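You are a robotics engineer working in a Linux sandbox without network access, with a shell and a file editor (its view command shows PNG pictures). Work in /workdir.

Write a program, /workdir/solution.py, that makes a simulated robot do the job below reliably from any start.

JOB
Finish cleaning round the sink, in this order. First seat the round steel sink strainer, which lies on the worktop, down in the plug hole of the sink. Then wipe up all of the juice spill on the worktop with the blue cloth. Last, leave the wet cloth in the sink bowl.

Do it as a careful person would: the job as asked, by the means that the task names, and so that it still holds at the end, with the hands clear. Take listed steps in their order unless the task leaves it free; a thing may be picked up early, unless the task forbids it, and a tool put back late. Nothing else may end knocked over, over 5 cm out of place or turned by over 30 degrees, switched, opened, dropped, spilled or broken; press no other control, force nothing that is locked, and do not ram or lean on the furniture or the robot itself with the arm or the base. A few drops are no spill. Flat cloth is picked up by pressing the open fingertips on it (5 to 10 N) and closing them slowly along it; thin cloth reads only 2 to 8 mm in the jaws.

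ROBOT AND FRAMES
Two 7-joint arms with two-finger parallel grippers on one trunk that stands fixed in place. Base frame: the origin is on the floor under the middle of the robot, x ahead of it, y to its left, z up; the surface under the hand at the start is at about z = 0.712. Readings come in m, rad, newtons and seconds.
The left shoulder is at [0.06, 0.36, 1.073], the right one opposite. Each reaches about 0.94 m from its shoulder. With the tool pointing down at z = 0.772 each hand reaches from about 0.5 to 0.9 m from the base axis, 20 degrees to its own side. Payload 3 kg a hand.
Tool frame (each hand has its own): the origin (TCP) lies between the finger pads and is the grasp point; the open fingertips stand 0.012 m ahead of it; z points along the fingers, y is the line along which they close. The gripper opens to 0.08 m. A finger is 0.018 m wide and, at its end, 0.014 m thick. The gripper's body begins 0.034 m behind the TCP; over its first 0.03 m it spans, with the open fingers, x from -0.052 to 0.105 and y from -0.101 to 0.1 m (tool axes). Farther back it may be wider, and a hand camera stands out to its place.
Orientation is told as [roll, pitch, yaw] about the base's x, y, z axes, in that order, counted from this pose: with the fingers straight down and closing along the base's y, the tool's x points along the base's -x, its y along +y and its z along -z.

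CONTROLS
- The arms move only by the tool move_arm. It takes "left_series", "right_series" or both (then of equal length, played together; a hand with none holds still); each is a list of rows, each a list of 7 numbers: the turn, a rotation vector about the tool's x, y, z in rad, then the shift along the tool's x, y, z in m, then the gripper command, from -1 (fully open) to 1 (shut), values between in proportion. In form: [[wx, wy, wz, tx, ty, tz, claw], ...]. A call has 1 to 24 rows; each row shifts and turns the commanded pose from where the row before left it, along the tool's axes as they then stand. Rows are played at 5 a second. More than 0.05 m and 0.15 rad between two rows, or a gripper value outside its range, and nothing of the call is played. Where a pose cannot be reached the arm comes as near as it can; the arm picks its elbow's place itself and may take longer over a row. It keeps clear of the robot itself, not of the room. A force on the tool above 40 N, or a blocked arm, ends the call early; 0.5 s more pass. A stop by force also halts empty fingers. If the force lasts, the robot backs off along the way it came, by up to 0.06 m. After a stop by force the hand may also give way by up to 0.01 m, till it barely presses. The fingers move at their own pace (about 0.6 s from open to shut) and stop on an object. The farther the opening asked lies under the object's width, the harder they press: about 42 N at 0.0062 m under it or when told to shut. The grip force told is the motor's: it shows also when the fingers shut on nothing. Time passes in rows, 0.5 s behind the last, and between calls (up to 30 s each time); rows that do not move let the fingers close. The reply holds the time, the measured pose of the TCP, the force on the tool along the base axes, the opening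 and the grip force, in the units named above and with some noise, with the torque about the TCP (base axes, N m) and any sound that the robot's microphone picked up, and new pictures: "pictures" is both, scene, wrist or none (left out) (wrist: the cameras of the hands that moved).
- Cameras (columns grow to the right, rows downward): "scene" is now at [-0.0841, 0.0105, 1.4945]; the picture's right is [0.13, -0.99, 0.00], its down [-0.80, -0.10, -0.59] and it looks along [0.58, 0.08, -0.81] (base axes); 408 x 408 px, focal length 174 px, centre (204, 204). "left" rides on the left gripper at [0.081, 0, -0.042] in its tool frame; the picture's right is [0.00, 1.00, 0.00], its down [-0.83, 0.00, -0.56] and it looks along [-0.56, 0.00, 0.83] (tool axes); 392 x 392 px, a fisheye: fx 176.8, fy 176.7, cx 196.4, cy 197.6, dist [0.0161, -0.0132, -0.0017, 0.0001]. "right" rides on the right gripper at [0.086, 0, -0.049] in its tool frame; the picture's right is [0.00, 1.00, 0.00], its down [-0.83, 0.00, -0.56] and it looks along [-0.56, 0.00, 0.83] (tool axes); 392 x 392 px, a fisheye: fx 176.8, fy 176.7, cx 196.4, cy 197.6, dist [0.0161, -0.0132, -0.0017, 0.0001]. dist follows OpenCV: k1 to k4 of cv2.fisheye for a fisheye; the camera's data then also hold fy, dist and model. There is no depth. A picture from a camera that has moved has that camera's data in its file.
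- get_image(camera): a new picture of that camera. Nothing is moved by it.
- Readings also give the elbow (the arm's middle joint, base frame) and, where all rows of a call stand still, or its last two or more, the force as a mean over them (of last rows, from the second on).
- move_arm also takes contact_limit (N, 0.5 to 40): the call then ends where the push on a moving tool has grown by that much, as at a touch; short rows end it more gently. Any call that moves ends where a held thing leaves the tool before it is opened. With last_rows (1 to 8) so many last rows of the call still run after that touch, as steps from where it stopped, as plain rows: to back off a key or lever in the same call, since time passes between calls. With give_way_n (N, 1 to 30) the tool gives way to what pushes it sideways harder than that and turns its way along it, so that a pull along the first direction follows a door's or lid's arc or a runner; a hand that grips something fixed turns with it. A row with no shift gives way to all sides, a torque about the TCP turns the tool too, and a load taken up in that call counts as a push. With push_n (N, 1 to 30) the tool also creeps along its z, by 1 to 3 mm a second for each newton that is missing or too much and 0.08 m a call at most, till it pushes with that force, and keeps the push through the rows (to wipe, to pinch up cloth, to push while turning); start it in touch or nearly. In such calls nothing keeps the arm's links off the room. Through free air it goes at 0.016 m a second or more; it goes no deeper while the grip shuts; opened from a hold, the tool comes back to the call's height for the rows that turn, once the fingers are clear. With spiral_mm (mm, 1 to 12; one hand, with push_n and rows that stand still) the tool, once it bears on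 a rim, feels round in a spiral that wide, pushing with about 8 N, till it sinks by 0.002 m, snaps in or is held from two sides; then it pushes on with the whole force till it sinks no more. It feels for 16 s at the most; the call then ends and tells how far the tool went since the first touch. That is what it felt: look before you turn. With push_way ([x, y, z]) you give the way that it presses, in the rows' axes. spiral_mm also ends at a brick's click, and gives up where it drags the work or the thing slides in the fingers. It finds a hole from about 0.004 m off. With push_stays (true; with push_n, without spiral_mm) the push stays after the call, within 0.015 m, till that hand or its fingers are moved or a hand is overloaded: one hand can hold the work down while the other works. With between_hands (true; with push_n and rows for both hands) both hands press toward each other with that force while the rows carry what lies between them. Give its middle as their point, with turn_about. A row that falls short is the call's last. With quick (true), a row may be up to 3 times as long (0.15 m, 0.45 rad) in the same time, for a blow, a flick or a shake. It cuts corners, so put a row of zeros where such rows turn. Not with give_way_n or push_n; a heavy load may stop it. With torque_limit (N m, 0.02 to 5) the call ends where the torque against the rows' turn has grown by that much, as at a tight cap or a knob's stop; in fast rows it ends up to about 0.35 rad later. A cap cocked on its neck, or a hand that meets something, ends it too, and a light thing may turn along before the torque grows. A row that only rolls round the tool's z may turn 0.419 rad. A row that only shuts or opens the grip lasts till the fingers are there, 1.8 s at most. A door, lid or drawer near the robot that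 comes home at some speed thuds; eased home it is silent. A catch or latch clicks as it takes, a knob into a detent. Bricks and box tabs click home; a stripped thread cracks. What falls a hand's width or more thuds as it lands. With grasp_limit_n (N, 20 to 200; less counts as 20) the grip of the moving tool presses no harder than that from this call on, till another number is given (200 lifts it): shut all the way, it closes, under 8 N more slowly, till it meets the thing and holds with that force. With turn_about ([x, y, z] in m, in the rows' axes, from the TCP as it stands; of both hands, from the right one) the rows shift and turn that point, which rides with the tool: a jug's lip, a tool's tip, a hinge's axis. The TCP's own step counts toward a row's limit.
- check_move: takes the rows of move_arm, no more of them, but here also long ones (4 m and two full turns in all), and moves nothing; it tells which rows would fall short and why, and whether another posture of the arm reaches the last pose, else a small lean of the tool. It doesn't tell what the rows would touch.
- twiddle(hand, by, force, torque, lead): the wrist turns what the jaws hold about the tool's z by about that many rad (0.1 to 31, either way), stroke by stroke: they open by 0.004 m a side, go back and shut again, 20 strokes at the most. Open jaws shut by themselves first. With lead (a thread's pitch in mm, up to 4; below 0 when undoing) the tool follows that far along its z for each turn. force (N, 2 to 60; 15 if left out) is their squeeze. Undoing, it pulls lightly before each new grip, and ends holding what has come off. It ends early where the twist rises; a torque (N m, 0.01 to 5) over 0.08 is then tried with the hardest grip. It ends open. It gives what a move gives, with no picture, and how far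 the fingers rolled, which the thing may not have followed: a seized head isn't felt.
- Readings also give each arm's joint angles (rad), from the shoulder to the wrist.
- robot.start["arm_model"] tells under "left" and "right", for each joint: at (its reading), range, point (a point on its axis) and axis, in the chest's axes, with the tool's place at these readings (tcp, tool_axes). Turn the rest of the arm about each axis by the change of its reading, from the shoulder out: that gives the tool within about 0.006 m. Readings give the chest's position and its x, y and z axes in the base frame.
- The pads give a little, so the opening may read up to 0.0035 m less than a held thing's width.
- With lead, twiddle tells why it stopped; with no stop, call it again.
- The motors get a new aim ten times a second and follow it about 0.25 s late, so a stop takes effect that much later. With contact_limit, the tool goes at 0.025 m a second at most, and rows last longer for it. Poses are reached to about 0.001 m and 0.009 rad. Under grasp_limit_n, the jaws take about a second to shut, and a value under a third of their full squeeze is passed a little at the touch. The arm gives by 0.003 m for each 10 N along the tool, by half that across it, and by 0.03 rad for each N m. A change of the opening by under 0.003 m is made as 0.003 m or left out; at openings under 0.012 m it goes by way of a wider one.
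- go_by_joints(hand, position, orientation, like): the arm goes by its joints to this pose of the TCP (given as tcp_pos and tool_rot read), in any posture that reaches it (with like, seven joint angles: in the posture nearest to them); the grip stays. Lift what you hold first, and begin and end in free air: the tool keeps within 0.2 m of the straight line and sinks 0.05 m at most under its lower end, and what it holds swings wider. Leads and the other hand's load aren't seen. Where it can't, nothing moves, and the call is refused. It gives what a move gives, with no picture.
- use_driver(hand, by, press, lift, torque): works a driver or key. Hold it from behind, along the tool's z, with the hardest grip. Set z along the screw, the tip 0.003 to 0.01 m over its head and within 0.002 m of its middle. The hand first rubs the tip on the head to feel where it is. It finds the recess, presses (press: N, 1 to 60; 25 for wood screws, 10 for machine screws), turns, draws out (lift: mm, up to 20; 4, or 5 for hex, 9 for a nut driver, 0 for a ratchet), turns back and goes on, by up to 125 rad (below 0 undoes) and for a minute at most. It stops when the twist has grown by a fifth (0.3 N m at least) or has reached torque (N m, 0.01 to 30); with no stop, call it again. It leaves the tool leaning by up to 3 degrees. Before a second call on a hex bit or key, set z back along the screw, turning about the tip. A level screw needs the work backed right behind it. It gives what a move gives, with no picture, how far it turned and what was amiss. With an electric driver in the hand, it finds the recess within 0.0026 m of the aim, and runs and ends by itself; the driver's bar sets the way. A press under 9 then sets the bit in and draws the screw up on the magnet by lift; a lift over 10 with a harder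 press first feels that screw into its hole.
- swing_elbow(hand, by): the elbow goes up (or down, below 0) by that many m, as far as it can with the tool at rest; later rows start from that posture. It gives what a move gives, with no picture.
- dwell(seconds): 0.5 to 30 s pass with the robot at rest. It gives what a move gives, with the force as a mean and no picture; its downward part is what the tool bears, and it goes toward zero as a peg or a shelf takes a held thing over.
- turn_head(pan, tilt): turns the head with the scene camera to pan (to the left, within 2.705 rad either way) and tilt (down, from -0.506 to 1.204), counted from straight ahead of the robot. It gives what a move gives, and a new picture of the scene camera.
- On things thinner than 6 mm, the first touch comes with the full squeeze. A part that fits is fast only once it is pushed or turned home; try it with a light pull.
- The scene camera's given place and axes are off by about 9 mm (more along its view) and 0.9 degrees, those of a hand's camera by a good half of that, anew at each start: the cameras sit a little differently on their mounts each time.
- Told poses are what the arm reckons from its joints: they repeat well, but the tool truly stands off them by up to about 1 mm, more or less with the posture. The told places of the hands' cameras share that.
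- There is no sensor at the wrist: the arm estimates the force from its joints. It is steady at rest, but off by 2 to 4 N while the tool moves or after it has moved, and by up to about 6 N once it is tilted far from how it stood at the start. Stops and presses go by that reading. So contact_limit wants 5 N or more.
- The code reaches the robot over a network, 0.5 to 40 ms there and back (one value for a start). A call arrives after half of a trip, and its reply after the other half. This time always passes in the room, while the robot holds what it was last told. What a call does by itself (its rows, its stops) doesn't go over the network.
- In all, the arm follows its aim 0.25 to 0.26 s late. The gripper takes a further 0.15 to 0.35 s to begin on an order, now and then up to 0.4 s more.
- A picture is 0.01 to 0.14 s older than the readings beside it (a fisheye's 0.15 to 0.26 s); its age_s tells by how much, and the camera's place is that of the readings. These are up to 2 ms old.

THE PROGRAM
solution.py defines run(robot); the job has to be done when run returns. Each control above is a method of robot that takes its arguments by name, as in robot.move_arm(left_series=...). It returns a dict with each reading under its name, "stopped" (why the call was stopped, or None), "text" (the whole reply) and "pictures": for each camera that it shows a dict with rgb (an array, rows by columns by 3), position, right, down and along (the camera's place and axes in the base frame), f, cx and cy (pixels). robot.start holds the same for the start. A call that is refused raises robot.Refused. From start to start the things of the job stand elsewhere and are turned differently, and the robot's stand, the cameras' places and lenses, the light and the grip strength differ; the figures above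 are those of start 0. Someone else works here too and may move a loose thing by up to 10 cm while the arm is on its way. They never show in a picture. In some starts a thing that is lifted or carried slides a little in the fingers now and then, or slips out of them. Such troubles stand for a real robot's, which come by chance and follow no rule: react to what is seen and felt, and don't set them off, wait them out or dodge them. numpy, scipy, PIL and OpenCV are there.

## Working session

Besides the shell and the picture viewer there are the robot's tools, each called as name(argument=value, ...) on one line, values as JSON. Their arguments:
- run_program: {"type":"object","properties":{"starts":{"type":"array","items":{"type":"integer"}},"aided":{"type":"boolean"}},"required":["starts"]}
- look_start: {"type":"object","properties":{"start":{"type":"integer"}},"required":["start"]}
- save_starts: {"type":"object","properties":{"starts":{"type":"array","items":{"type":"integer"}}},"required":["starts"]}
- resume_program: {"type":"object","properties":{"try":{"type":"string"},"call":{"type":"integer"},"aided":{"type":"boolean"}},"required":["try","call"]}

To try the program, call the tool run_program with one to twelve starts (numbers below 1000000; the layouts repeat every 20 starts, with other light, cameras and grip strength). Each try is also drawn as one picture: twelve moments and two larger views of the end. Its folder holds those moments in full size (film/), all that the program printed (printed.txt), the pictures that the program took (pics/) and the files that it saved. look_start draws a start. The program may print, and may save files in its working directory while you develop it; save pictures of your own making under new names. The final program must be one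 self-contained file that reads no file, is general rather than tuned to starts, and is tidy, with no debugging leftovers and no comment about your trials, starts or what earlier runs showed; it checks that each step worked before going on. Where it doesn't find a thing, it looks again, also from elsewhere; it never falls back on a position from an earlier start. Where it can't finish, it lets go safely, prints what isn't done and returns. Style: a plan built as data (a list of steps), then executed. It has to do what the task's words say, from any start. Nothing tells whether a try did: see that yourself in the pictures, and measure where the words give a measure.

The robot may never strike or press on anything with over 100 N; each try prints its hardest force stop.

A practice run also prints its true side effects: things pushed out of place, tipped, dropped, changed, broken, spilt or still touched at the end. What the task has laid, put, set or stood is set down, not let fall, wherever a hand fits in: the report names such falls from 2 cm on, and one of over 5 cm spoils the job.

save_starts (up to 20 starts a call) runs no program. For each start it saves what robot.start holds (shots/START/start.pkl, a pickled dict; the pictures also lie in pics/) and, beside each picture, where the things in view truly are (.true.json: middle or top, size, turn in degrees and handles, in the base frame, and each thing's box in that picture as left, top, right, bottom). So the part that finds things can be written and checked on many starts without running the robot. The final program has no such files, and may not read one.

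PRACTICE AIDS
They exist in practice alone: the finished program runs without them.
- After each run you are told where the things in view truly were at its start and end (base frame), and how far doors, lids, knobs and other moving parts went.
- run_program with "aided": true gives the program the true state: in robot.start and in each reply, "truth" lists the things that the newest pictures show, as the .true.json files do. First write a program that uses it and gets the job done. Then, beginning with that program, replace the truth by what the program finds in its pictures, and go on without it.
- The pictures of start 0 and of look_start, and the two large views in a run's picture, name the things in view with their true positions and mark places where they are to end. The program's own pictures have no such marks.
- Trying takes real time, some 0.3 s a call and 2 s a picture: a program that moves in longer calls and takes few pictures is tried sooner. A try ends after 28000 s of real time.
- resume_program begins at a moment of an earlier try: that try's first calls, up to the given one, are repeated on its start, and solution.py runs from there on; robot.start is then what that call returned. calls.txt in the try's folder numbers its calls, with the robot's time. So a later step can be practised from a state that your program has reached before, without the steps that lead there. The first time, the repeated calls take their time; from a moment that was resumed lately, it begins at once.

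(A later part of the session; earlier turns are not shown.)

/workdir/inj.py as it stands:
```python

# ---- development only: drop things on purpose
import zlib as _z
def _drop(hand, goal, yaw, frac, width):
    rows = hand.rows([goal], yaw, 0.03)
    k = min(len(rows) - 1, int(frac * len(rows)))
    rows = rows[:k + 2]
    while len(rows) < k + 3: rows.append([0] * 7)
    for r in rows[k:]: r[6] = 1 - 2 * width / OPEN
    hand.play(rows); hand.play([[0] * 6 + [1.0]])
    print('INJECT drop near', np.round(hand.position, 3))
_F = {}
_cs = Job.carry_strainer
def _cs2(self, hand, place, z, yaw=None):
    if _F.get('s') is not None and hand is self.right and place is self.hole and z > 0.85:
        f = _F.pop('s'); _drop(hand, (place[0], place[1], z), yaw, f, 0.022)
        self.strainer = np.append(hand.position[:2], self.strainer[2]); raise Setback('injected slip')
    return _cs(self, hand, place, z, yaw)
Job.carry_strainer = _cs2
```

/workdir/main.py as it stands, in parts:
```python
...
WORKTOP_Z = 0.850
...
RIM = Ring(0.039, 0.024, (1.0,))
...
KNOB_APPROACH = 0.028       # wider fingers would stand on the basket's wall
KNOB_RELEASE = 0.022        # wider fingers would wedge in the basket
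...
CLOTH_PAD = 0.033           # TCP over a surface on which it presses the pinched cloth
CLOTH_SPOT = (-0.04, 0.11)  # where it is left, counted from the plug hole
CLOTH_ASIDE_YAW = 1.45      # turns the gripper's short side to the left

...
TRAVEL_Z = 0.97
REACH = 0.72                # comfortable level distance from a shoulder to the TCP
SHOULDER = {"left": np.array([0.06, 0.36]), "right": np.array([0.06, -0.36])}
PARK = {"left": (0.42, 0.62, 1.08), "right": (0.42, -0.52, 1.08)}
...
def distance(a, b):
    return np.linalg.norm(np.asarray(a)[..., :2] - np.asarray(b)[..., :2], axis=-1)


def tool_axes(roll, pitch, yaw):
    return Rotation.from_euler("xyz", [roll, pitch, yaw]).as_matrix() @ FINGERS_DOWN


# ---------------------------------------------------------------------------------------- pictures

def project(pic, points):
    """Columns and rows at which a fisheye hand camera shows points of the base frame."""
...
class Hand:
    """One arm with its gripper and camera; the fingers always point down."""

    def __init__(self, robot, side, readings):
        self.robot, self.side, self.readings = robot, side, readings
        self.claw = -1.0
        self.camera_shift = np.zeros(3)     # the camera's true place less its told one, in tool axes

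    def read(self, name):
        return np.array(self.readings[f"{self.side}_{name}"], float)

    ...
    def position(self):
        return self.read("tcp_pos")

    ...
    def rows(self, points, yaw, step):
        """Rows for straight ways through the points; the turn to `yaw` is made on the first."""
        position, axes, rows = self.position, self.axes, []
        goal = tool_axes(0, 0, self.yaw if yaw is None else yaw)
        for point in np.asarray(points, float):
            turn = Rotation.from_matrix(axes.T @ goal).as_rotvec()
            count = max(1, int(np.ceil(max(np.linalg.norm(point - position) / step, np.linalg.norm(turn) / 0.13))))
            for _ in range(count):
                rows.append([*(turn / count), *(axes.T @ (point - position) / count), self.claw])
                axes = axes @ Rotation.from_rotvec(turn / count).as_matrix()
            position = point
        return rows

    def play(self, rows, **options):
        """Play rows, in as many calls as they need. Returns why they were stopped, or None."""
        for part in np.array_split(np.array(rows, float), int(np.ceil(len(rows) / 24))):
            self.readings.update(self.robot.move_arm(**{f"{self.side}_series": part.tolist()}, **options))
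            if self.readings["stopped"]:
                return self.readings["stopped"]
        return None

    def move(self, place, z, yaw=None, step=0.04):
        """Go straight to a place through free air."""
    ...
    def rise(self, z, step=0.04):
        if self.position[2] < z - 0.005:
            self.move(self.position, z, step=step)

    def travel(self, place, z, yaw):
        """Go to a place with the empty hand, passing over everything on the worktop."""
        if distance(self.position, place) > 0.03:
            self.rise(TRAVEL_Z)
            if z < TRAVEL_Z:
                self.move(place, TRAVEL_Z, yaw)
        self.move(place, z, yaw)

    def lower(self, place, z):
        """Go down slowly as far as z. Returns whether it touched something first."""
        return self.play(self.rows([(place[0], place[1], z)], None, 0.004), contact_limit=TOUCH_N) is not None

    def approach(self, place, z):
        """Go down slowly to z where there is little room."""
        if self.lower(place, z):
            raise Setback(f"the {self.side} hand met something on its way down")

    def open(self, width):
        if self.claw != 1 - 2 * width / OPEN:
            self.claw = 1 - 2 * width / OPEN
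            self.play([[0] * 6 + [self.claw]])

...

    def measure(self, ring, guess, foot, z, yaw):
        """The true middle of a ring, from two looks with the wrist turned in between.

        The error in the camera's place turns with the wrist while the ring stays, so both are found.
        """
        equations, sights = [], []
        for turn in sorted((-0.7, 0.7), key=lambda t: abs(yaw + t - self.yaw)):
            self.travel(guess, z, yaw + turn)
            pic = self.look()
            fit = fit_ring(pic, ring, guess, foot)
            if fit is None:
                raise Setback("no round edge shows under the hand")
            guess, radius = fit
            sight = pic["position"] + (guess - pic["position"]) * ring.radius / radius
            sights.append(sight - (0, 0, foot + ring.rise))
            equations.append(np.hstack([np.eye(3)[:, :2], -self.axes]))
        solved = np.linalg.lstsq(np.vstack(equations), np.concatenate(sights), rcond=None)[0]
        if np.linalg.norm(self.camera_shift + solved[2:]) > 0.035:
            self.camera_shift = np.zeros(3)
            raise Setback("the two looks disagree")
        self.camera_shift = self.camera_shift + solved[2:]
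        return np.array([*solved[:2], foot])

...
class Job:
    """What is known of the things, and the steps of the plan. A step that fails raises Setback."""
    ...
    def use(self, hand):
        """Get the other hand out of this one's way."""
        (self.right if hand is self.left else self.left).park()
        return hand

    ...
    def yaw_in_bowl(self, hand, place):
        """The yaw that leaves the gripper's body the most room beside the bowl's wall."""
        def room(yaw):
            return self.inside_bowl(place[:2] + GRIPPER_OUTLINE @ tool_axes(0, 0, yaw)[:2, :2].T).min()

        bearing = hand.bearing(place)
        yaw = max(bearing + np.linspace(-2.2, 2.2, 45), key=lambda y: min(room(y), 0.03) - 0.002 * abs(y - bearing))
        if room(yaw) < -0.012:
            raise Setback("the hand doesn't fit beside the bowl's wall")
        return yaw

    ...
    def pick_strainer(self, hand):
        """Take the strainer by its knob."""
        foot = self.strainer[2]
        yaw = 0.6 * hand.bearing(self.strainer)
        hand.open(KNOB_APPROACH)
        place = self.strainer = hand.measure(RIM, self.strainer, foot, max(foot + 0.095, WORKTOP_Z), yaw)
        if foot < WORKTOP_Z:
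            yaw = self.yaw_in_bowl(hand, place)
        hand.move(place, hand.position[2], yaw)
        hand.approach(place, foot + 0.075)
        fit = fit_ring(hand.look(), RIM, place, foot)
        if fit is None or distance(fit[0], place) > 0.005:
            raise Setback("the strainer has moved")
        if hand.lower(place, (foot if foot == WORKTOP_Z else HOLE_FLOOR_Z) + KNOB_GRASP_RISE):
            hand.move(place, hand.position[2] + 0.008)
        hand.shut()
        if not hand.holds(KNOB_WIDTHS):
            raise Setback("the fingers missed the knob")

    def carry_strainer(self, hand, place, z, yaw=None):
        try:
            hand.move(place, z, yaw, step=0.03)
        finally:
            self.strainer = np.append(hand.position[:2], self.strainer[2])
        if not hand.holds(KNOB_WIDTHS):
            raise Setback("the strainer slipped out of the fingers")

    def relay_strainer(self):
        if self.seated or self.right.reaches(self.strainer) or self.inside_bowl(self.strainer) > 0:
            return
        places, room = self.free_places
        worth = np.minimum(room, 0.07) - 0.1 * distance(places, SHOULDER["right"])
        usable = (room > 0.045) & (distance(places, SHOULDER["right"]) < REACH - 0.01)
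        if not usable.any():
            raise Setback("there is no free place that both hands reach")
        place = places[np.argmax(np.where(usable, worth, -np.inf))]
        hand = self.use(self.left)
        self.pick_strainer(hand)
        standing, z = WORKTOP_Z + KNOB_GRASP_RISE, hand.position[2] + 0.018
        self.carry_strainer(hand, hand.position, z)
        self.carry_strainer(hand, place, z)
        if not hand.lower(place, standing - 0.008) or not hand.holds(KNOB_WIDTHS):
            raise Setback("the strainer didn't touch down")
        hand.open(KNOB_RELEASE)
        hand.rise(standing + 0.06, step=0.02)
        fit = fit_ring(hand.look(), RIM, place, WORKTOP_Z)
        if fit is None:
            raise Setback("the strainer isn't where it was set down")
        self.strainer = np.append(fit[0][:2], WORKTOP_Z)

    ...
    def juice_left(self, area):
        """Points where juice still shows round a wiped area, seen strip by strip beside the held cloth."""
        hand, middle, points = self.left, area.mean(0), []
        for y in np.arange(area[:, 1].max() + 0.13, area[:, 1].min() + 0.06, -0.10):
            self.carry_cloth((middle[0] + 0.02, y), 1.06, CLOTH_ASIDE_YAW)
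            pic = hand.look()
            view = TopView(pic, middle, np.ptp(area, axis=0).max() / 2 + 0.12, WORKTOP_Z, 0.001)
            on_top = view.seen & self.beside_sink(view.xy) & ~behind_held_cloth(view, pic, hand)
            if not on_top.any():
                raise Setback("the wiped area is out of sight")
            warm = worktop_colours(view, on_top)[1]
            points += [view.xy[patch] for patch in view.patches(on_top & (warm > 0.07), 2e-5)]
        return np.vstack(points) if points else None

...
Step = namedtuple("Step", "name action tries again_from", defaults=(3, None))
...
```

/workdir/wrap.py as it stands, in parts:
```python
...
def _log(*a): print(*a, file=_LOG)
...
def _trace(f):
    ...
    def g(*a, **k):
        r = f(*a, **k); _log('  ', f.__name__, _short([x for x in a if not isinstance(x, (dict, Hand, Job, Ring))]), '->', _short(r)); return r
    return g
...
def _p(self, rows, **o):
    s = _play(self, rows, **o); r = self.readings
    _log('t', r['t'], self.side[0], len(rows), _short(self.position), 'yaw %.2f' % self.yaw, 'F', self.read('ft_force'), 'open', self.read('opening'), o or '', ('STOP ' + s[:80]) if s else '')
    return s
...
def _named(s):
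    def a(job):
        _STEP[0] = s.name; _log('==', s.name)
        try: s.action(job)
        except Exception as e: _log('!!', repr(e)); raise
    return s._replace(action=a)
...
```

run_program(starts=[33,37,38])

```text
start 33: the program ran to its end; ended at 199 s after 185 calls; force stops 0; side effects: none; picture: runs/012_start33/film.png
truly, at the start (base frame, m): sink strainer middle [0.32, 0.46, 0.865], turned -94.0 degrees; plug hole top [0.608, -0.25, 0.682], turned -90.0 degrees; blue cloth middle [0.344, -0.103, 0.856], its own corners [[0.295, 0.01, 0.851], [0.297, -0.008, 0.86], [0.311, 0.007, 0.857], [0.309, 0.002, 0.855]], 27% lying open; sink bowl top [0.625, -0.217, 0.712], turned -90.0 degrees; tap spout middle [0.779, -0.418, 1.123], turned to 0.0 degrees (shut 0.0, open 100.0); tap lever middle [0.77, -0.451, 0.944], turned to -0.0 degrees (shut 0.0, open 24.0); tissue middle [0.892, 0.171, 0.955], its own corners [[0.866, 0.239, 0.929], [0.895, 0.133, 0.927], [0.884, 0.116, 1.025], [0.905, 0.236, 0.972]], 24% lying open; tissue box lid middle [0.892, 0.168, 0.954], turned -91.0 degrees; tissue box middle [0.892, 0.168, 0.903], turned -91.0 degrees
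truly, at the end (base frame, m): sink strainer middle [0.324, 0.43, 0.865], turned -94.0 degrees; plug hole top [0.608, -0.25, 0.682], turned -90.0 degrees; blue cloth middle [0.344, -0.103, 0.856], its own corners [[0.295, 0.01, 0.851], [0.297, -0.008, 0.86], [0.311, 0.007, 0.857], [0.309, 0.002, 0.855]], 27% lying open; sink bowl top [0.625, -0.217, 0.712], turned -90.0 degrees; sponge middle [0.655, 0.795, 0.866]; tap spout middle [0.779, -0.418, 1.123], turned to 0.0 degrees (shut 0.0, open 100.0); tap lever middle [0.77, -0.451, 0.944], turned to -0.0 degrees (shut 0.0, open 24.0); sink plug middle [0.61, 0.93, 0.873], turned -90.0 degrees
truly, parts that move: tap spout turns from 0 (shut) to 100 (open) degrees: 0 at the start, 0 to 0 on the way, 0 at the end; tap lever turns from 0 (shut) to 24 (open) degrees: -0 at the start, -0 to -0 on the way, -0 at the end
bring the strainer within the right hand's reach: the left hand fell short of [0.368 0.093 0.9  ]
bring the strainer within the right hand's reach: the fingers missed the knob
bring the strainer within the right hand's reach: the fingers missed the knob
bring the strainer within the right hand's reach: the fingers missed the knob
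bring the strainer within the right hand's reach: the fingers missed the knob
bring the strainer within the right hand's reach: the fingers missed the knob
bring the strainer within the right hand's reach: the fingers missed the knob
bring the strainer within the right hand's reach: the fingers missed the knob
Not done: bring the strainer within the right hand's reach; seat the strainer in the plug hole; find the cloth; pick up the cloth; wipe up the spill; leave the cloth in the bowl

start 37: the program ran to its end; ended at 182 s after 114 calls; force stops 0; side effects: none; picture: runs/012_start37/film.png
truly, at the start (base frame, m): sink strainer middle [0.482, 0.388, 0.865], turned -14.0 degrees; plug hole top [0.608, -0.15, 0.682], turned -90.0 degrees; blue cloth middle [0.344, -0.003, 0.856], its own corners [[0.295, 0.11, 0.851], [0.297, 0.092, 0.86], [0.311, 0.107, 0.857], [0.309, 0.102, 0.855]], 27% lying open; sink bowl top [0.625, -0.117, 0.712], turned -90.0 degrees; tap spout middle [0.779, -0.318, 1.123], turned to 0.0 degrees (shut 0.0, open 100.0); tap lever middle [0.77, -0.351, 0.944], turned to -0.0 degrees (shut 0.0, open 24.0)
truly, at the end (base frame, m): sink strainer middle [0.607, -0.149, 0.697], turned -49.0 degrees; plug hole top [0.608, -0.15, 0.682], turned -90.0 degrees; blue cloth middle [0.559, -0.041, 0.728], its own corners [[0.483, -0.086, 0.712], [0.496, -0.082, 0.718], [0.485, -0.066, 0.716], [0.491, -0.072, 0.715]], 16% lying open; sink bowl top [0.625, -0.117, 0.712], turned -90.0 degrees; tap lever middle [0.77, -0.351, 0.944], turned to -0.0 degrees (shut 0.0, open 24.0); tap spout middle [0.779, -0.318, 1.123], turned to 0.0 degrees (shut 0.0, open 100.0); sponge middle [0.655, 0.895, 0.866]
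truly, parts that move: tap spout turns from 0 (shut) to 100 (open) degrees: 0 at the start, 0 to 0 on the way, 0 at the end; tap lever turns from 0 (shut) to 24 (open) degrees: -0 at the start, -0 to -0 on the way, -0 at the end
INJECT poor first wipe
Done: the strainer is seated, the spill is wiped up and the cloth lies in the bowl.

start 38: the program ran to its end; ended at 152 s after 91 calls; force stops 0; side effects: none; picture: runs/012_start38/film.png
truly, at the start (base frame, m): sink strainer middle [0.459, 0.17, 0.865], turned 36.0 degrees; plug hole top [0.708, -0.15, 0.682], turned -90.0 degrees; blue cloth middle [0.444, -0.003, 0.856], its own corners [[0.395, 0.11, 0.851], [0.397, 0.092, 0.86], [0.411, 0.107, 0.857], [0.409, 0.102, 0.855]], 27% lying open; sink bowl top [0.725, -0.117, 0.712], turned -90.0 degrees; tap spout middle [0.879, -0.318, 1.123], turned to 0.0 degrees (shut 0.0, open 100.0); tap lever middle [0.87, -0.351, 0.944], turned to -0.0 degrees (shut 0.0, open 24.0)
truly, at the end (base frame, m): sink strainer middle [0.708, -0.149, 0.697], turned 3.0 degrees; plug hole top [0.708, -0.15, 0.682], turned -90.0 degrees; blue cloth middle [0.635, -0.037, 0.733], its own corners [[0.642, -0.088, 0.71], [0.571, -0.073, 0.713], [0.616, -0.069, 0.711], [0.62, -0.074, 0.711]], 14% lying open; sink bowl top [0.725, -0.117, 0.712], turned -90.0 degrees
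truly, parts that move: tap spout turns from 0 (shut) to 100 (open) degrees: 0 at the start, 0 to 0 on the way, 0 at the end; tap lever turns from 0 (shut) to 24 (open) degrees: -0 at the start, -0 to -0 on the way, -0 at the end
INJECT poor first wipe
Done: the strainer is seated, the spill is wiped up and the cloth lies in the bowl.
```

```bash
cd /workdir && sed -n 17,85p runs/012_start33/log.txt | cut -c1-170; head -c 1500 runs/012_start33/calls.txt
```

```text
   look 3 [0. 0. 0.]
== find the strainer
t 21.6 l 2 [0.527  0.1713 1.06  ] yaw 0.00 F [-1.   0.3  0.9] open 0.0799  
   look 4 [0. 0. 0.]
   match_slots ([0.5264 0.1292] 0.8500) -> (0.1434 [0.5264 0.1352 0.85  ])
   match_slots ([ 0.6544 -0.0228] 0.8500) -> (0.1217 [ 0.6524 -0.0328  0.85  ])
   match_slots ([ 0.4924 -0.0228] 0.8500) -> (0.1446 [ 0.4964 -0.0208  0.85  ])
   match_slots ([ 0.5004 -0.1188] 0.7120) -> (0.1324 [ 0.5104 -0.1188  0.712 ])
t 24.3 l 5 [0.5277 0.3712 1.0596] yaw -0.00 F [ 0.3 -1.2  1.4] open 0.0799  
   look 5 [0. 0. 0.]
   match_slots ([0.5244 0.1492] 0.8500) -> (0.1271 [0.5124 0.1372 0.85  ])
   match_slots ([0.3364 0.4552] 0.8500) -> (0.3353 [0.3304 0.4572 0.85  ])
== bring the strainer within the right hand's reach
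t 26.6 l 1 [0.5279 0.3707 1.0595] yaw 0.00 F [-0.5 -1.2  1.8] open 0.0281  
t 28.3 l 6 [0.3304 0.4564 0.9695] yaw -0.49 F [-0.6 -2.3  0.5] open 0.0281  
t 29.1 l 1 [0.3299 0.4582 0.9458] yaw -0.49 F [-0.4 -0.9  0.9] open 0.0281  
   look 6 [0. 0. 0.]
   fit_ring ([0.3304 0.4572 0.85  ] 0.8500) -> ([0.3253 0.4581 0.874 ] 0.0375)
t 32.9 l 11 [0.3256 0.4577 0.9443] yaw 0.91 F [ 0.4 -1.   0.5] open 0.0281  
   look 7 [0. 0. 0.]
   fit_ring ([0.3253 0.4581 0.874 ] 0.8500) -> ([0.3236 0.4644 0.874 ] 0.0375)
   measure ([0.3304 0.4572 0.85  ] 0.8500 0.9450 0.2071) -> [0.3204 0.4603 0.85  ]
t 35.7 l 6 [0.3198 0.4601 0.9446] yaw 0.21 F [-0.1 -2.2  1.6] open 0.0281  
t 37.3 l 5 [0.3205 0.4603 0.9251] yaw 0.21 F [ 0.4 -0.5  1.1] open 0.0281 {'contact_limit': 6} 
   look 8 [ 0.0087 -0.0003 -0.0048]
   fit_ring ([0.3204 0.4603 0.85  ] 0.8500) -> ([0.3186 0.4592 0.874 ] 0.0394)
t 41.2 l 11 [0.3205 0.4605 0.8823] yaw 0.21 F [-1.2 -0.4  0.6] open 0.0281 {'contact_limit': 6} 
t 42.3 l 1 [0.3205 0.4607 0.8823] yaw 0.21 F [-1.3 -0.8  2.3] open 0.0133  
t 43.0 l 1 [0.3207 0.4603 0.9002] yaw 0.21 F [-0.6 -0.2 -0.4] open 0.0133  
t 43.9 l 13 [0.325  0.4287 0.9002] yaw 0.21 F [-0.2 -1.1  0.2] open 0.0133  
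!! Setback('the left hand fell short of [0.368 0.093 0.9  ]')
t 46.1 l 55 [0.325  0.4288 0.9002] yaw 0.21 F [-0.1 -1.   0.4] open 0.0133 {'contact_limit': 6} 
t 47.2 l 1 [0.325  0.4288 0.9002] yaw 0.21 F [-0.2 -0.8  0.7] open 0.0226  
t 48.4 l 3 [0.3246 0.4283 0.9498] yaw 0.21 F [-0.3 -0.8  0.1] open 0.0226  
== find the strainer
t 49.1 l 1 [0.3242 0.4283 0.9701] yaw 0.21 F [-0.8 -2.2  0.4] open 0.0226  
t 50.2 l 3 [0.3756 0.4286 1.0602] yaw -0.00 F [-1.   0.  -0.5] open 0.0226  
   look 9 [ 0.0087 -0.0003 -0.0048]
   match_slots ([0.323  0.4287] 0.8500) -> (0.5902 [0.323  0.4287 0.85  ])
   match_slots ([0.503  0.1487] 0.8500) -> (0.0885 [0.513  0.1427 0.85  ])
   match_slots ([0.321  0.3507] 0.8500) -> (0.0827 [0.323  0.3587 0.85  ])
== bring the strainer within the right hand's reach
t 52.3 l 1 [0.3755 0.4288 1.0599] yaw 0.00 F [-0.7  0.2 -0.5] open 0.0285  
t 53.8 l 5 [0.3225 0.4284 0.9701] yaw -0.55 F [-1.  -1.4  1.3] open 0.0285  
t 54.5 l 1 [0.3231 0.4291 0.9456] yaw -0.54 F [-0.7 -0.8  0.2] open 0.0285  
   look 10 [ 0.0087 -0.0003 -0.0048]
   fit_ring ([0.323  0.4287 0.85  ] 0.8500) -> ([0.3228 0.4295 0.874 ] 0.0398)
t 58.4 l 11 [0.323  0.4291 0.9439] yaw 0.85 F [-0.3 -0.6  0.5] open 0.0285  
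   look 11 [ 0.0087 -0.0003 -0.0048]
   fit_ring ([0.3228 0.4295 0.874 ] 0.8500) -> ([0.3237 0.4288 0.874 ] 0.0393)
   measure ([0.323  0.4287 0.85  ] 0.8500 0.9450 0.1533) -> [0.3235 0.4306 0.85  ]
t 61.3 l 6 [0.3234 0.4303 0.944 ] yaw 0.15 F [ 0.  -1.4  1.2] open 0.0285  
t 62.8 l 5 [0.3231 0.4313 0.9251] yaw 0.16 F [1.1 0.2 0.2] open 0.0285 {'contact_limit': 6} 
   look 12 [ 0.0067  0.001  -0.003 ]
   fit_ring ([0.3235 0.4306 0.85  ] 0.8500) -> ([0.3223 0.4313 0.874 ] 0.0387)
t 65.9 l 11 [0.3241 0.4308 0.9018] yaw 0.16 F [-0.7 -1.2  0.7] open 0.0285 {'contact_limit': 6} 
t 67.0 l 1 [0.3241 0.4309 0.9018] yaw 0.16 F [-0.7 -1.3  0.6] open 0.0  
!! Setback('the fingers missed the knob')
t 67.9 l 1 [0.3241 0.4309 0.9018] yaw 0.16 F [-0.7 -1.3  0.8] open 0.01  
t 69.0 l 3 [0.3234 0.43   0.9524] yaw 0.16 F [-0.2 -2.2 -0.3] open 0.01  
== find the strainer
t 69.8 l 1 [0.3233 0.4303 0.9697] yaw 0.16 F [ 0.5 -0.8  0. ] open 0.01  
t 70.9 l 3 [0.3738 0.4302 1.0595] yaw -0.01 F [-0.2  0.4 -0.5] open 0.01  
   look 13 [ 0.0067  0.001  -0.003 ]
   match_slots ([0.3255 0.4306] 0.8500) -> (0.5826 [0.3255 0.4286 0.85  ])
   match_slots ([0.5035 0.1526] 0.8500) -> (0.0768 [0.4915 0.1606 0.85  ])
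   match_slots ([0.3235 0.3526] 0.8500) -> (0.0999 [0.3135 0.3466 0.85  ])
== bring the strainer within the right hand's reach
t 73.0 l 1 [0.3737 0.4304 1.0592] yaw -0.00 F [-0.3  0.4 -0.3] open 0.0281  
1 2.5 s move_arm
2 3.5 s move_arm
3 4.5 s dwell
4 4.5 s get_image
5 6.0 s move_arm
6 7.5 s move_arm
7 8.5 s dwell
8 8.5 s get_image
9 11.6 s move_arm
10 12.6 s dwell
11 12.6 s get_image
12 14.2 s move_arm
13 16.7 s move_arm
14 19.6 s move_arm
15 20.7 s dwell
16 20.7 s get_image
17 21.6 s move_arm
18 22.7 s dwell
19 22.7 s get_image
20 24.3 s move_arm
21 25.3 s dwell
22 25.4 s get_image
23 26.6 s move_arm
24 28.3 s move_arm
25 29.1 s move_arm
26 30.1 s dwell
27 30.1 s get_image
28 32.9 s move_arm
29 33.9 s dwell
30 33.9 s get_image
31 35.7 s move_arm
32 37.3 s move_arm
33 38.3 s dwell
34 38.4 s get_image
35 41.2 s move_arm
36 42.3 s move_arm
37 43.0 s move_arm
38 43.9 s move_arm
39 44.7 s move_arm
40 45.4 s move_arm
41 46.1 s move_arm
42 47.2 s move_arm
43 48.4 s move_arm
44 49.1 s move_arm
45 50.2 s move_arm
46 51.2 s dwell
47 51.2 s get_image
48 52.3 s move_arm
49 53.8 s move_arm
50 54.5 s move_arm
51 55.5 s dwell
52 55.6 s get_image
53 58.4 s move_arm
54 59.4 s dwell
55 59.4 s get_image
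56 61.3 s move_arm
57 62.8 s move_arm
58 63.8 s dwell
59 63.8 s get_image
60 65.9 s move_arm
61 67.0 s move_arm
62 67.9 s move_arm
63 69.0 s move_arm
64 69.8 s move_arm
65 70.9 s move_arm
66 71.9 s dwell
67 71.9 s get_image
68 73.0 s move_arm
69 74.6 s move_arm
70 75.4 s move_arm
71 76.4 s dwell
72 76.4 s get_image
73 79.2 s move_arm
74 80.2 s dwell
75 80.2 s get_image
76 82.1 s move_arm
77 83.8 s move_arm
78 84.8 s dwell
79 84.9 s get_image
80 86.9 s move_arm
81 87.8 s move_arm
82 88.9 s mo
```

View /workdir/runs/012_start33/film.png

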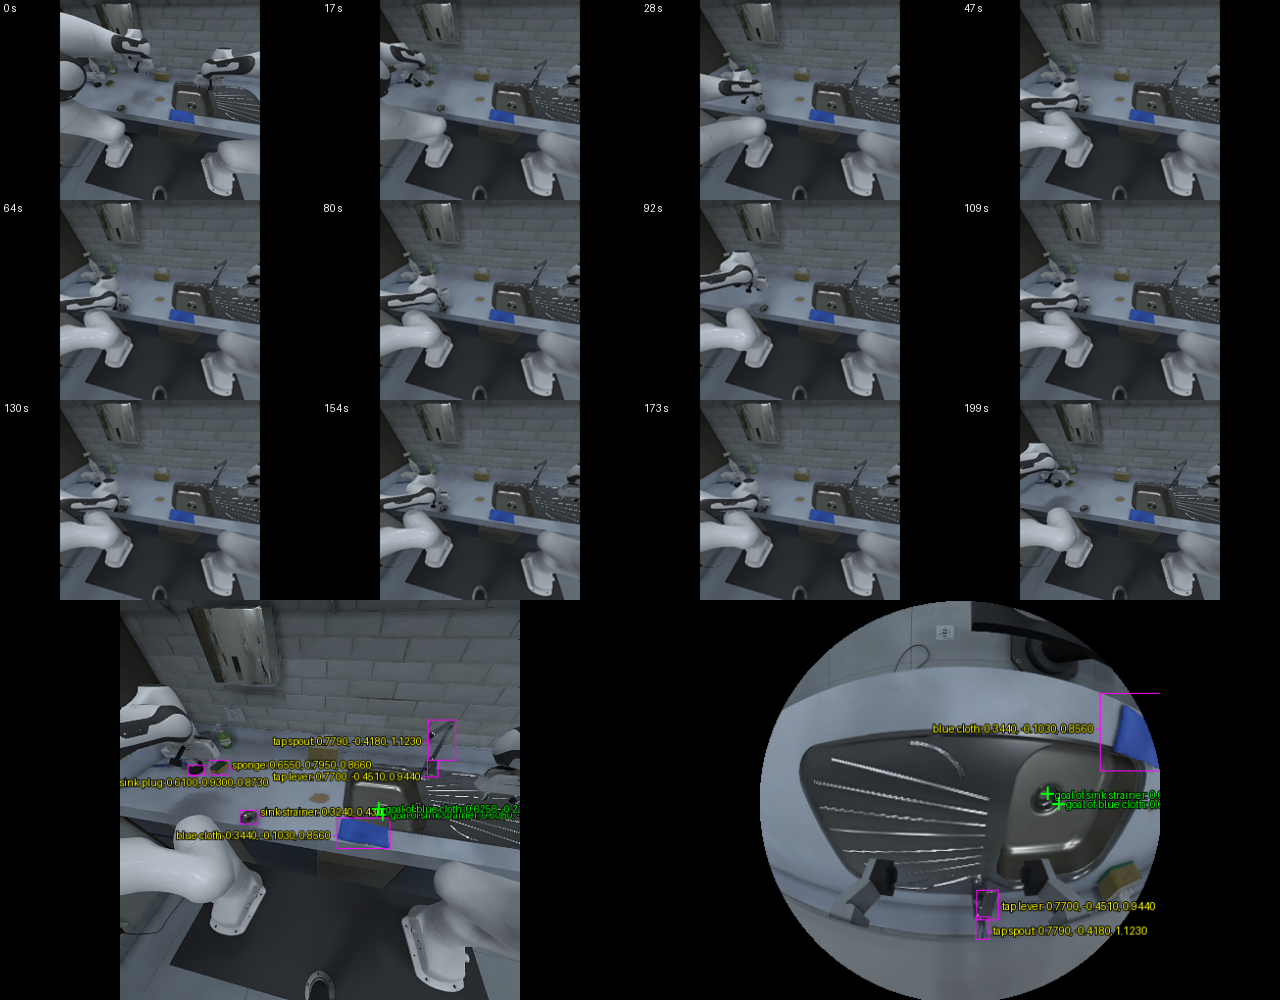

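```bash
cd /workdir && cat > probe.py <<'E'

def run(robot):
    job = Job(robot); h = job.left; h.claw = 1.0
    print(h.position, h.yaw, h.read('joint angles'), h.read('elbow'))
    print([j['range'] for j in robot.start['arm_model']['left']['joints']] if 'arm_model' in robot.start and isinstance(robot.start['arm_model']['left'], dict) and 'joints' in robot.start['arm_model']['left'] else robot.start.get('arm_model'))
    r = robot.check_move(left_series=h.rows([(0.368, 0.093, 0.9)], None, 0.03)); print(r['text'][:900]); print({k: v for k, v in r.items() if k not in ('text',)}.keys())
    h.play(h.rows([(0.368, 0.093, 0.9)], None, 0.03)); print(h.readings['text'][:900])
E
cat main.py probe.py > solution.py
```

```text
(no output)
```

resume_program(try="012_start33", call=37)

```text
start 33: the program ran to its end; ended at 44 s after 2 calls; force stops 0; side effects: strainer is still touched; picture: runs/013_start33/film.png
truly, at the start (base frame, m): sink strainer middle [0.32, 0.46, 0.865], turned -94.0 degrees; plug hole top [0.608, -0.25, 0.682], turned -90.0 degrees; blue cloth middle [0.344, -0.103, 0.856], its own corners [[0.295, 0.01, 0.851], [0.297, -0.008, 0.86], [0.311, 0.007, 0.857], [0.309, 0.002, 0.855]], 27% lying open; sink bowl top [0.625, -0.217, 0.712], turned -90.0 degrees; tap spout middle [0.779, -0.418, 1.123], turned to 0.0 degrees (shut 0.0, open 100.0); tap lever middle [0.77, -0.451, 0.944], turned to -0.0 degrees (shut 0.0, open 24.0); tissue middle [0.892, 0.171, 0.955], its own corners [[0.866, 0.239, 0.929], [0.895, 0.133, 0.927], [0.884, 0.116, 1.025], [0.905, 0.236, 0.972]], 24% lying open; tissue box lid middle [0.892, 0.168, 0.954], turned -91.0 degrees; tissue box middle [0.892, 0.168, 0.903], turned -91.0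 degrees
truly, at the end (base frame, m): sink strainer middle [0.324, 0.43, 0.884], turned -94.0 degrees; plug hole top [0.608, -0.25, 0.682], turned -90.0 degrees; blue cloth middle [0.344, -0.103, 0.856], its own corners [[0.295, 0.01, 0.851], [0.297, -0.008, 0.86], [0.311, 0.007, 0.857], [0.309, 0.002, 0.855]], 27% lying open; sink bowl top [0.625, -0.217, 0.712], turned -90.0 degrees; tap spout middle [0.779, -0.418, 1.123], turned to 0.0 degrees (shut 0.0, open 100.0); tap lever middle [0.77, -0.451, 0.944], turned to -0.0 degrees (shut 0.0, open 24.0)
truly, parts that move: tap spout turns from 0 (shut) to 100 (open) degrees: 0 at the start, 0 to 0 on the way, 0 at the end; tap lever turns from 0 (shut) to 24 (open) degrees: -0 at the start, -0 to -0 on the way, -0 at the end
64774, 2.07694]], 'point': [[0.06, 0.36, 0.0], [0.06, 0.36, 0.0], [-0.0107, 0.3647, 0.308], [0.0688, 0.3527, 0.3264], [0.4537, 0.2974, 0.2708], [0.4537, 0.2974, 0.2708], [0.5409, 0.2853, 0.1639]], 'axis': [[0.0, 0.0, -1.0], [0.0666, 0.9978, 0.0], [0.2238, -0.0149, -0.9745], [0.1448, 0.9893, 0.0181], [-0.9291, 0.1297, 0.3462], [0.1383, 0.9904, 0.0003], [-0.0012, -0.0001, 1.0]], 'slides': [False, False, False, False, False, False, False], 'tcp': [0.5411, 0.2853, 0.0639], 'tool_axes': [[-1.0, -0.0003, -0.0012], [-0.0003, 1.0, 0.0001], [0.0012, 0.0001, -1.0]]}, 'right': {'at': [0.11589, -0.22794, 0.12339, 2.33543, 0.03246, 1.03236, 0.21956], 'range': [[-2.86234, 2.86234], [-1.72788, 1.72788], [-2.86234, 2.86234], [0.10472, 3.03687], [-2.86234, 2.86234], [-0.57596, 3.12414], [-3.64774, 2.07694]], 'point': [[0.06, -0.36, 0.0], [0.06, -0.36, 0.0], [-0.011, -0.3683, 0.3078], [0.0671, -0.3489, 0.3263], [0.4296, -0.2653, 0.2003], [0.4296, -0.2653, 0.2003], [0.5155, -0.2461, 0.0933]], 'axis': [[0.0,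 0.0, 1.0], [-0.1157, 0.9933, 0.0], [-0.2245, -0.0262, 0.9741], [-0.2339, 0.9719, -0.0278], [0.8381, 0.187, -0.5125], [-0.2178, 0.976, 0.0], [0.0002, 0.0, -1.0]], 'slides': [False, False, False, False, False, False, False], 'tcp': [0.5155, -0.2461, -0.0067], 'tool_axes': [[-1.0, 0.0, -0.0002], [0.0, 1.0, 0.0], [0.0002, 0.0, -1.0]]}}
left hand would fall short: row 2, 3, 4, 5, 6, 7, 8, 9, 10, 11, 12, 13 (row 2: the arm would meet the robot's body; short by 0.025 m and 0.0 rad; another posture of the arm reaches the last pose)
dict_keys(['stopped', 'left hand would fall short', 'pictures'])
t: 43.9
left_tcp_pos: [0.3248, 0.4287, 0.9002]
left_tool_rot: [0.002, 0.0, 0.208]
left_ft_force: [-0.2, -1.1, 0.2]
left_torque: [0.25, -0.07, -0.17]
left_opening: 0.0133
left_gripper_force: 33.7
left_joint angles: [0.548, -0.867, -1.107, 3.03, -1.03, 0.922, 0.632]
left_elbow: [-0.087, 0.5359, 1.3062]
left hand out of reach, approached as far as the arm can: row 2 (row 2: the arm would meet the robot's body; short by 0.025 m and 0.0 rad)
right_tcp_pos: [0.4192, -0.5194, 1.0795]
right_tool_rot: [-0.002, -0.002, -0.004]
right_ft_force: [0.1, 1.9, 0.8]
right_torque: [-0.39, 0.04, 0.01]
right_opening: 0.0799
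right_gripper_force: 0.0
right_joint angles: [-0.525, -0.487, 0.101, 2.536, 0.052, 1.087, -0.457]
right_elbow: [-0.0009, -0.3151, 1.391]
left joints allow a turn about the tool's z of: [0.0, -1.396]
chest position: [-0.0001, -0.0, 1.0728]
chest axes: [[1.0, -0.0001, 0.0], [0.0001, 1.0, 0.
```

```bash
cd /workdir && cat > probe.py <<'E'

import re
def run(robot):
    job = Job(robot); h = job.left
    h.move((0.45, 0.36), 1.0, 0.0)
    def first_short(y, z, yaw, pitch):
        p, A = h.position, h.axes; G = tool_axes(0, pitch, yaw)
        xs = np.arange(0.38, 0.2, -0.01)
        rows = [[*Rotation.from_matrix(A.T @ G).as_rotvec(), *(A.T @ (np.array([0.40, y, z]) - p)), -1]]
        last = 0.40
        for x in xs:
            rows.append([0, 0, 0, *(G.T @ np.array([x - last, 0, 0])), -1]); last = x
        t = robot.check_move(left_series=rows)['text']
        m = re.search(r'short: row (\d+)', t)
        if not m: return ' ok '
        k = int(m.group(1)); return '%.2f' % (0.40 if k == 1 else xs[k - 2]) + ('b' if 'body' in t else 'j')
    for pitch in (0, 0.15, 0.25):
        for z in (0.882, 0.945, 1.06):
            print('pitch', pitch, 'z', z, ' | '.join(' '.join(first_short(y, z, yaw, pitch) for yaw in (-0.7, 0, 0.7)) for y in (0.28, 0.36, 0.44)))
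E
cat main.py probe.py > solution.py
```

```text
(no output)
```

resume_program(try="012_start33", call=21)

```text
start 33: the program ran to its end; ended at 27 s after 82 calls; force stops 0; side effects: none; picture: runs/014_start33/film.png
truly, at the start (base frame, m): sink strainer middle [0.32, 0.46, 0.865], turned -94.0 degrees; plug hole top [0.608, -0.25, 0.682], turned -90.0 degrees; blue cloth middle [0.344, -0.103, 0.856], its own corners [[0.295, 0.01, 0.851], [0.297, -0.008, 0.86], [0.311, 0.007, 0.857], [0.309, 0.002, 0.855]], 27% lying open; sink bowl top [0.625, -0.217, 0.712], turned -90.0 degrees; tap spout middle [0.779, -0.418, 1.123], turned to 0.0 degrees (shut 0.0, open 100.0); tap lever middle [0.77, -0.451, 0.944], turned to -0.0 degrees (shut 0.0, open 24.0); tissue middle [0.892, 0.171, 0.955], its own corners [[0.866, 0.239, 0.929], [0.895, 0.133, 0.927], [0.884, 0.116, 1.025], [0.905, 0.236, 0.972]], 24% lying open; tissue box lid middle [0.892, 0.168, 0.954], turned -91.0 degrees; tissue box middle [0.892, 0.168, 0.903], turned -91.0 degrees
truly, at the end (base frame, m): sink strainer middle [0.32, 0.46, 0.865], turned -94.0 degrees; plug hole top [0.608, -0.25, 0.682], turned -90.0 degrees; blue cloth middle [0.344, -0.103, 0.856], its own corners [[0.295, 0.01, 0.851], [0.297, -0.008, 0.86], [0.311, 0.007, 0.857], [0.309, 0.002, 0.855]], 27% lying open; sink bowl top [0.625, -0.217, 0.712], turned -90.0 degrees; tap spout middle [0.779, -0.418, 1.123], turned to 0.0 degrees (shut 0.0, open 100.0); tap lever middle [0.77, -0.451, 0.944], turned to -0.0 degrees (shut 0.0, open 24.0)
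truly, parts that move: tap spout turns from 0 (shut) to 100 (open) degrees: 0 at the start, 0 to 0 on the way, 0 at the end; tap lever turns from 0 (shut) to 24 (open) degrees: -0 at the start, -0 to -0 on the way, -0 at the end
pitch 0 z 0.882 0.30j 0.30j 0.30j | 0.31j 0.31j 0.31j | 0.30j 0.30j 0.30j
pitch 0 z 0.945 0.28j 0.28j 0.28j | 0.29j 0.29j 0.29j | 0.29b 0.29b 0.29b
pitch 0 z 1.06  ok   ok   ok  | 0.21b 0.21b 0.21b |  ok   ok   ok 
pitch 0.15 z 0.882 0.26j 0.27j 0.28j | 0.28j 0.28j 0.29j | 0.28j 0.26j 0.26j
pitch 0.15 z 0.945 0.24j 0.24j 0.26j | 0.27b 0.26j 0.26j | 0.27b 0.26b 0.24j
pitch 0.15 z 1.06  ok   ok   ok  |  ok   ok   ok  |  ok   ok   ok 
pitch 0.25 z 0.882 0.24j 0.24j 0.27j | 0.28b 0.25j 0.26j | 0.26j 0.24j 0.24j
pitch 0.25 z 0.945 0.22j 0.23b 0.24j | 0.26b 0.24b 0.25b | 0.25b 0.22j 0.22j
pitch 0.25 z 1.06  ok   ok   ok  |  ok   ok   ok  |  ok   ok   ok
```

```bash
cd /workdir && python3 - <<'E'
s=open('main.py').read()
def rep(a,b,n=1):
    global s
    assert s.count(a)==n,(s.count(a),a)
    s=s.replace(a,b)
rep('''SHOULDER = {''','''NEAR, NEAR_LEAN = 0.45, 0.2  # nearer than this to its shoulder, an arm needs its wrist leant outward
SHOULDER = {''')
rep('''CLOTH_SPOT = (-0.04, 0.11)  #''','''CLOTH_SPOT = (-0.04, 0.10)  #''')
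rep('''CLOTH_ASIDE_YAW = 1.45 ''','''CLOTH_ASIDE_YAW = 1.25 ''')
rep('''(middle[0] + 0.02, y), 1.06''','''(middle[0] + 0.03, y), 1.06''')
rep('''np.linspace(-2.2, 2.2, 45)''','''np.linspace(-1.9, 1.9, 39)''')
rep('''the fingers always point down."""''','''the fingers point down, at most a little aslant."""''')
rep('''        self.claw = -1.0
''','''        self.claw, self.lean = -1.0, 0.0
''')
rep('''tool_axes(0, 0, self.yaw if yaw is None else yaw)''','''tool_axes(0, self.lean, self.yaw if yaw is None else yaw)''')
rep('''    def travel(self, place, z, yaw):
        """Go to a place with the empty hand, passing over everything on the worktop."""
        if distance(self.position, place) > 0.03:
            self.rise(TRAVEL_Z)
            if z < TRAVEL_Z:
                self.move(place, TRAVEL_Z, yaw)
        self.move(place, z, yaw)
''','''    def travel(self, place, z, yaw, lean=0.0):
        """Go to a place with the empty hand, passing over everything on the worktop."""
        far = distance(self.position, place) > 0.03
        if far:
            self.rise(TRAVEL_Z)
        self.lean = lean
        if far and z < TRAVEL_Z:
            self.move(place, TRAVEL_Z, yaw)
        self.move(place, z, yaw)
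''')
rep('''    def measure(self, ring, guess, foot, z, yaw):''','''    def measure(self, ring, guess, foot, z, yaw, lean=0.0):''')
rep('''            self.travel(guess, z, yaw + turn)
''','''            self.travel(viewpoint(guess, yaw, lean), z, yaw + turn, lean)
''')
rep('''

# ---------------------------------------------------------------------------------------- pictures''','''

def viewpoint(place, yaw, lean):
    """Where a leaning hand stands for a close look, so that its fingers don't hide the place."""
    return place[:2] + 0.07 * lean * np.array([np.cos(yaw), np.sin(yaw)])


# ---------------------------------------------------------------------------------------- pictures''')
rep('''        hand.open(KNOB_APPROACH)
        place = self.strainer = hand.measure(RIM, self.strainer, foot, max(foot + 0.095, WORKTOP_Z), yaw)
''','''        lean = NEAR_LEAN if distance(self.strainer, SHOULDER[hand.side]) < NEAR else 0.0
        hand.open(KNOB_APPROACH)
        place = self.strainer = hand.measure(RIM, self.strainer, foot, max(foot + 0.095, WORKTOP_Z), yaw, lean)
''')
rep('''        hand.move(place, hand.position[2], yaw)
        hand.approach(place, foot + 0.075)
''','''        hand.move(viewpoint(place, yaw, lean), hand.position[2], yaw)
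        hand.approach(hand.position, foot + 0.075)
''')
rep('''        hand.rise(standing + 0.06, step=0.02)
''','''        hand.move(viewpoint(place, hand.yaw, hand.lean), standing + 0.06, step=0.02)
''')
open('main.py','w').write(s)
w=open('wrap.py').read()
w=w.replace("'open', self.read('opening'),","'open', self.read('opening'), 'j3 j4 j7', self.read('joint angles')[[2, 3, 6]], 'SHORT' if 'out of reach' in r['text'] else '',")
w=w.replace("        r = f(*a, **k); _log(","        r = f(*a, **k); _log(")
open('wrap.py','w').write(w)
E
cat > inj_n.py <<'E'
def _near(job):
    r = np.random.RandomState(_F['h'])
    place = np.array([job.hole[0] - r.uniform(0.29, 0.30), r.uniform(0.30, 0.43)])
    hand = job.use(job.left); job.pick_strainer(hand)
    z = hand.position[2] + 0.018
    job.carry_strainer(hand, hand.position, z); job.carry_strainer(hand, place, z)
    hand.lower(place, 0.874); hand.open(KNOB_RELEASE); hand.rise(0.94); print('INJECT set down at', np.round(hand.position, 3)); job.strainer = None
PLAN = [s for s in PLAN if 'cloth' not in s.name and 'wipe' not in s.name]
PLAN = PLAN[:2] + [PLAN[2]._replace(name='pre find'), _named(Step('pre set', _near, 5, 'pre find'))] + PLAN[2:]
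_run2 = run
def run(robot):
    _F['h'] = _z.crc32(robot.start['pictures']['scene']['rgb'].tobytes())
    _run2(robot)
E
cat main.py wrap.py inj.py inj_n.py > solution.py
```

```text
(no output)
```

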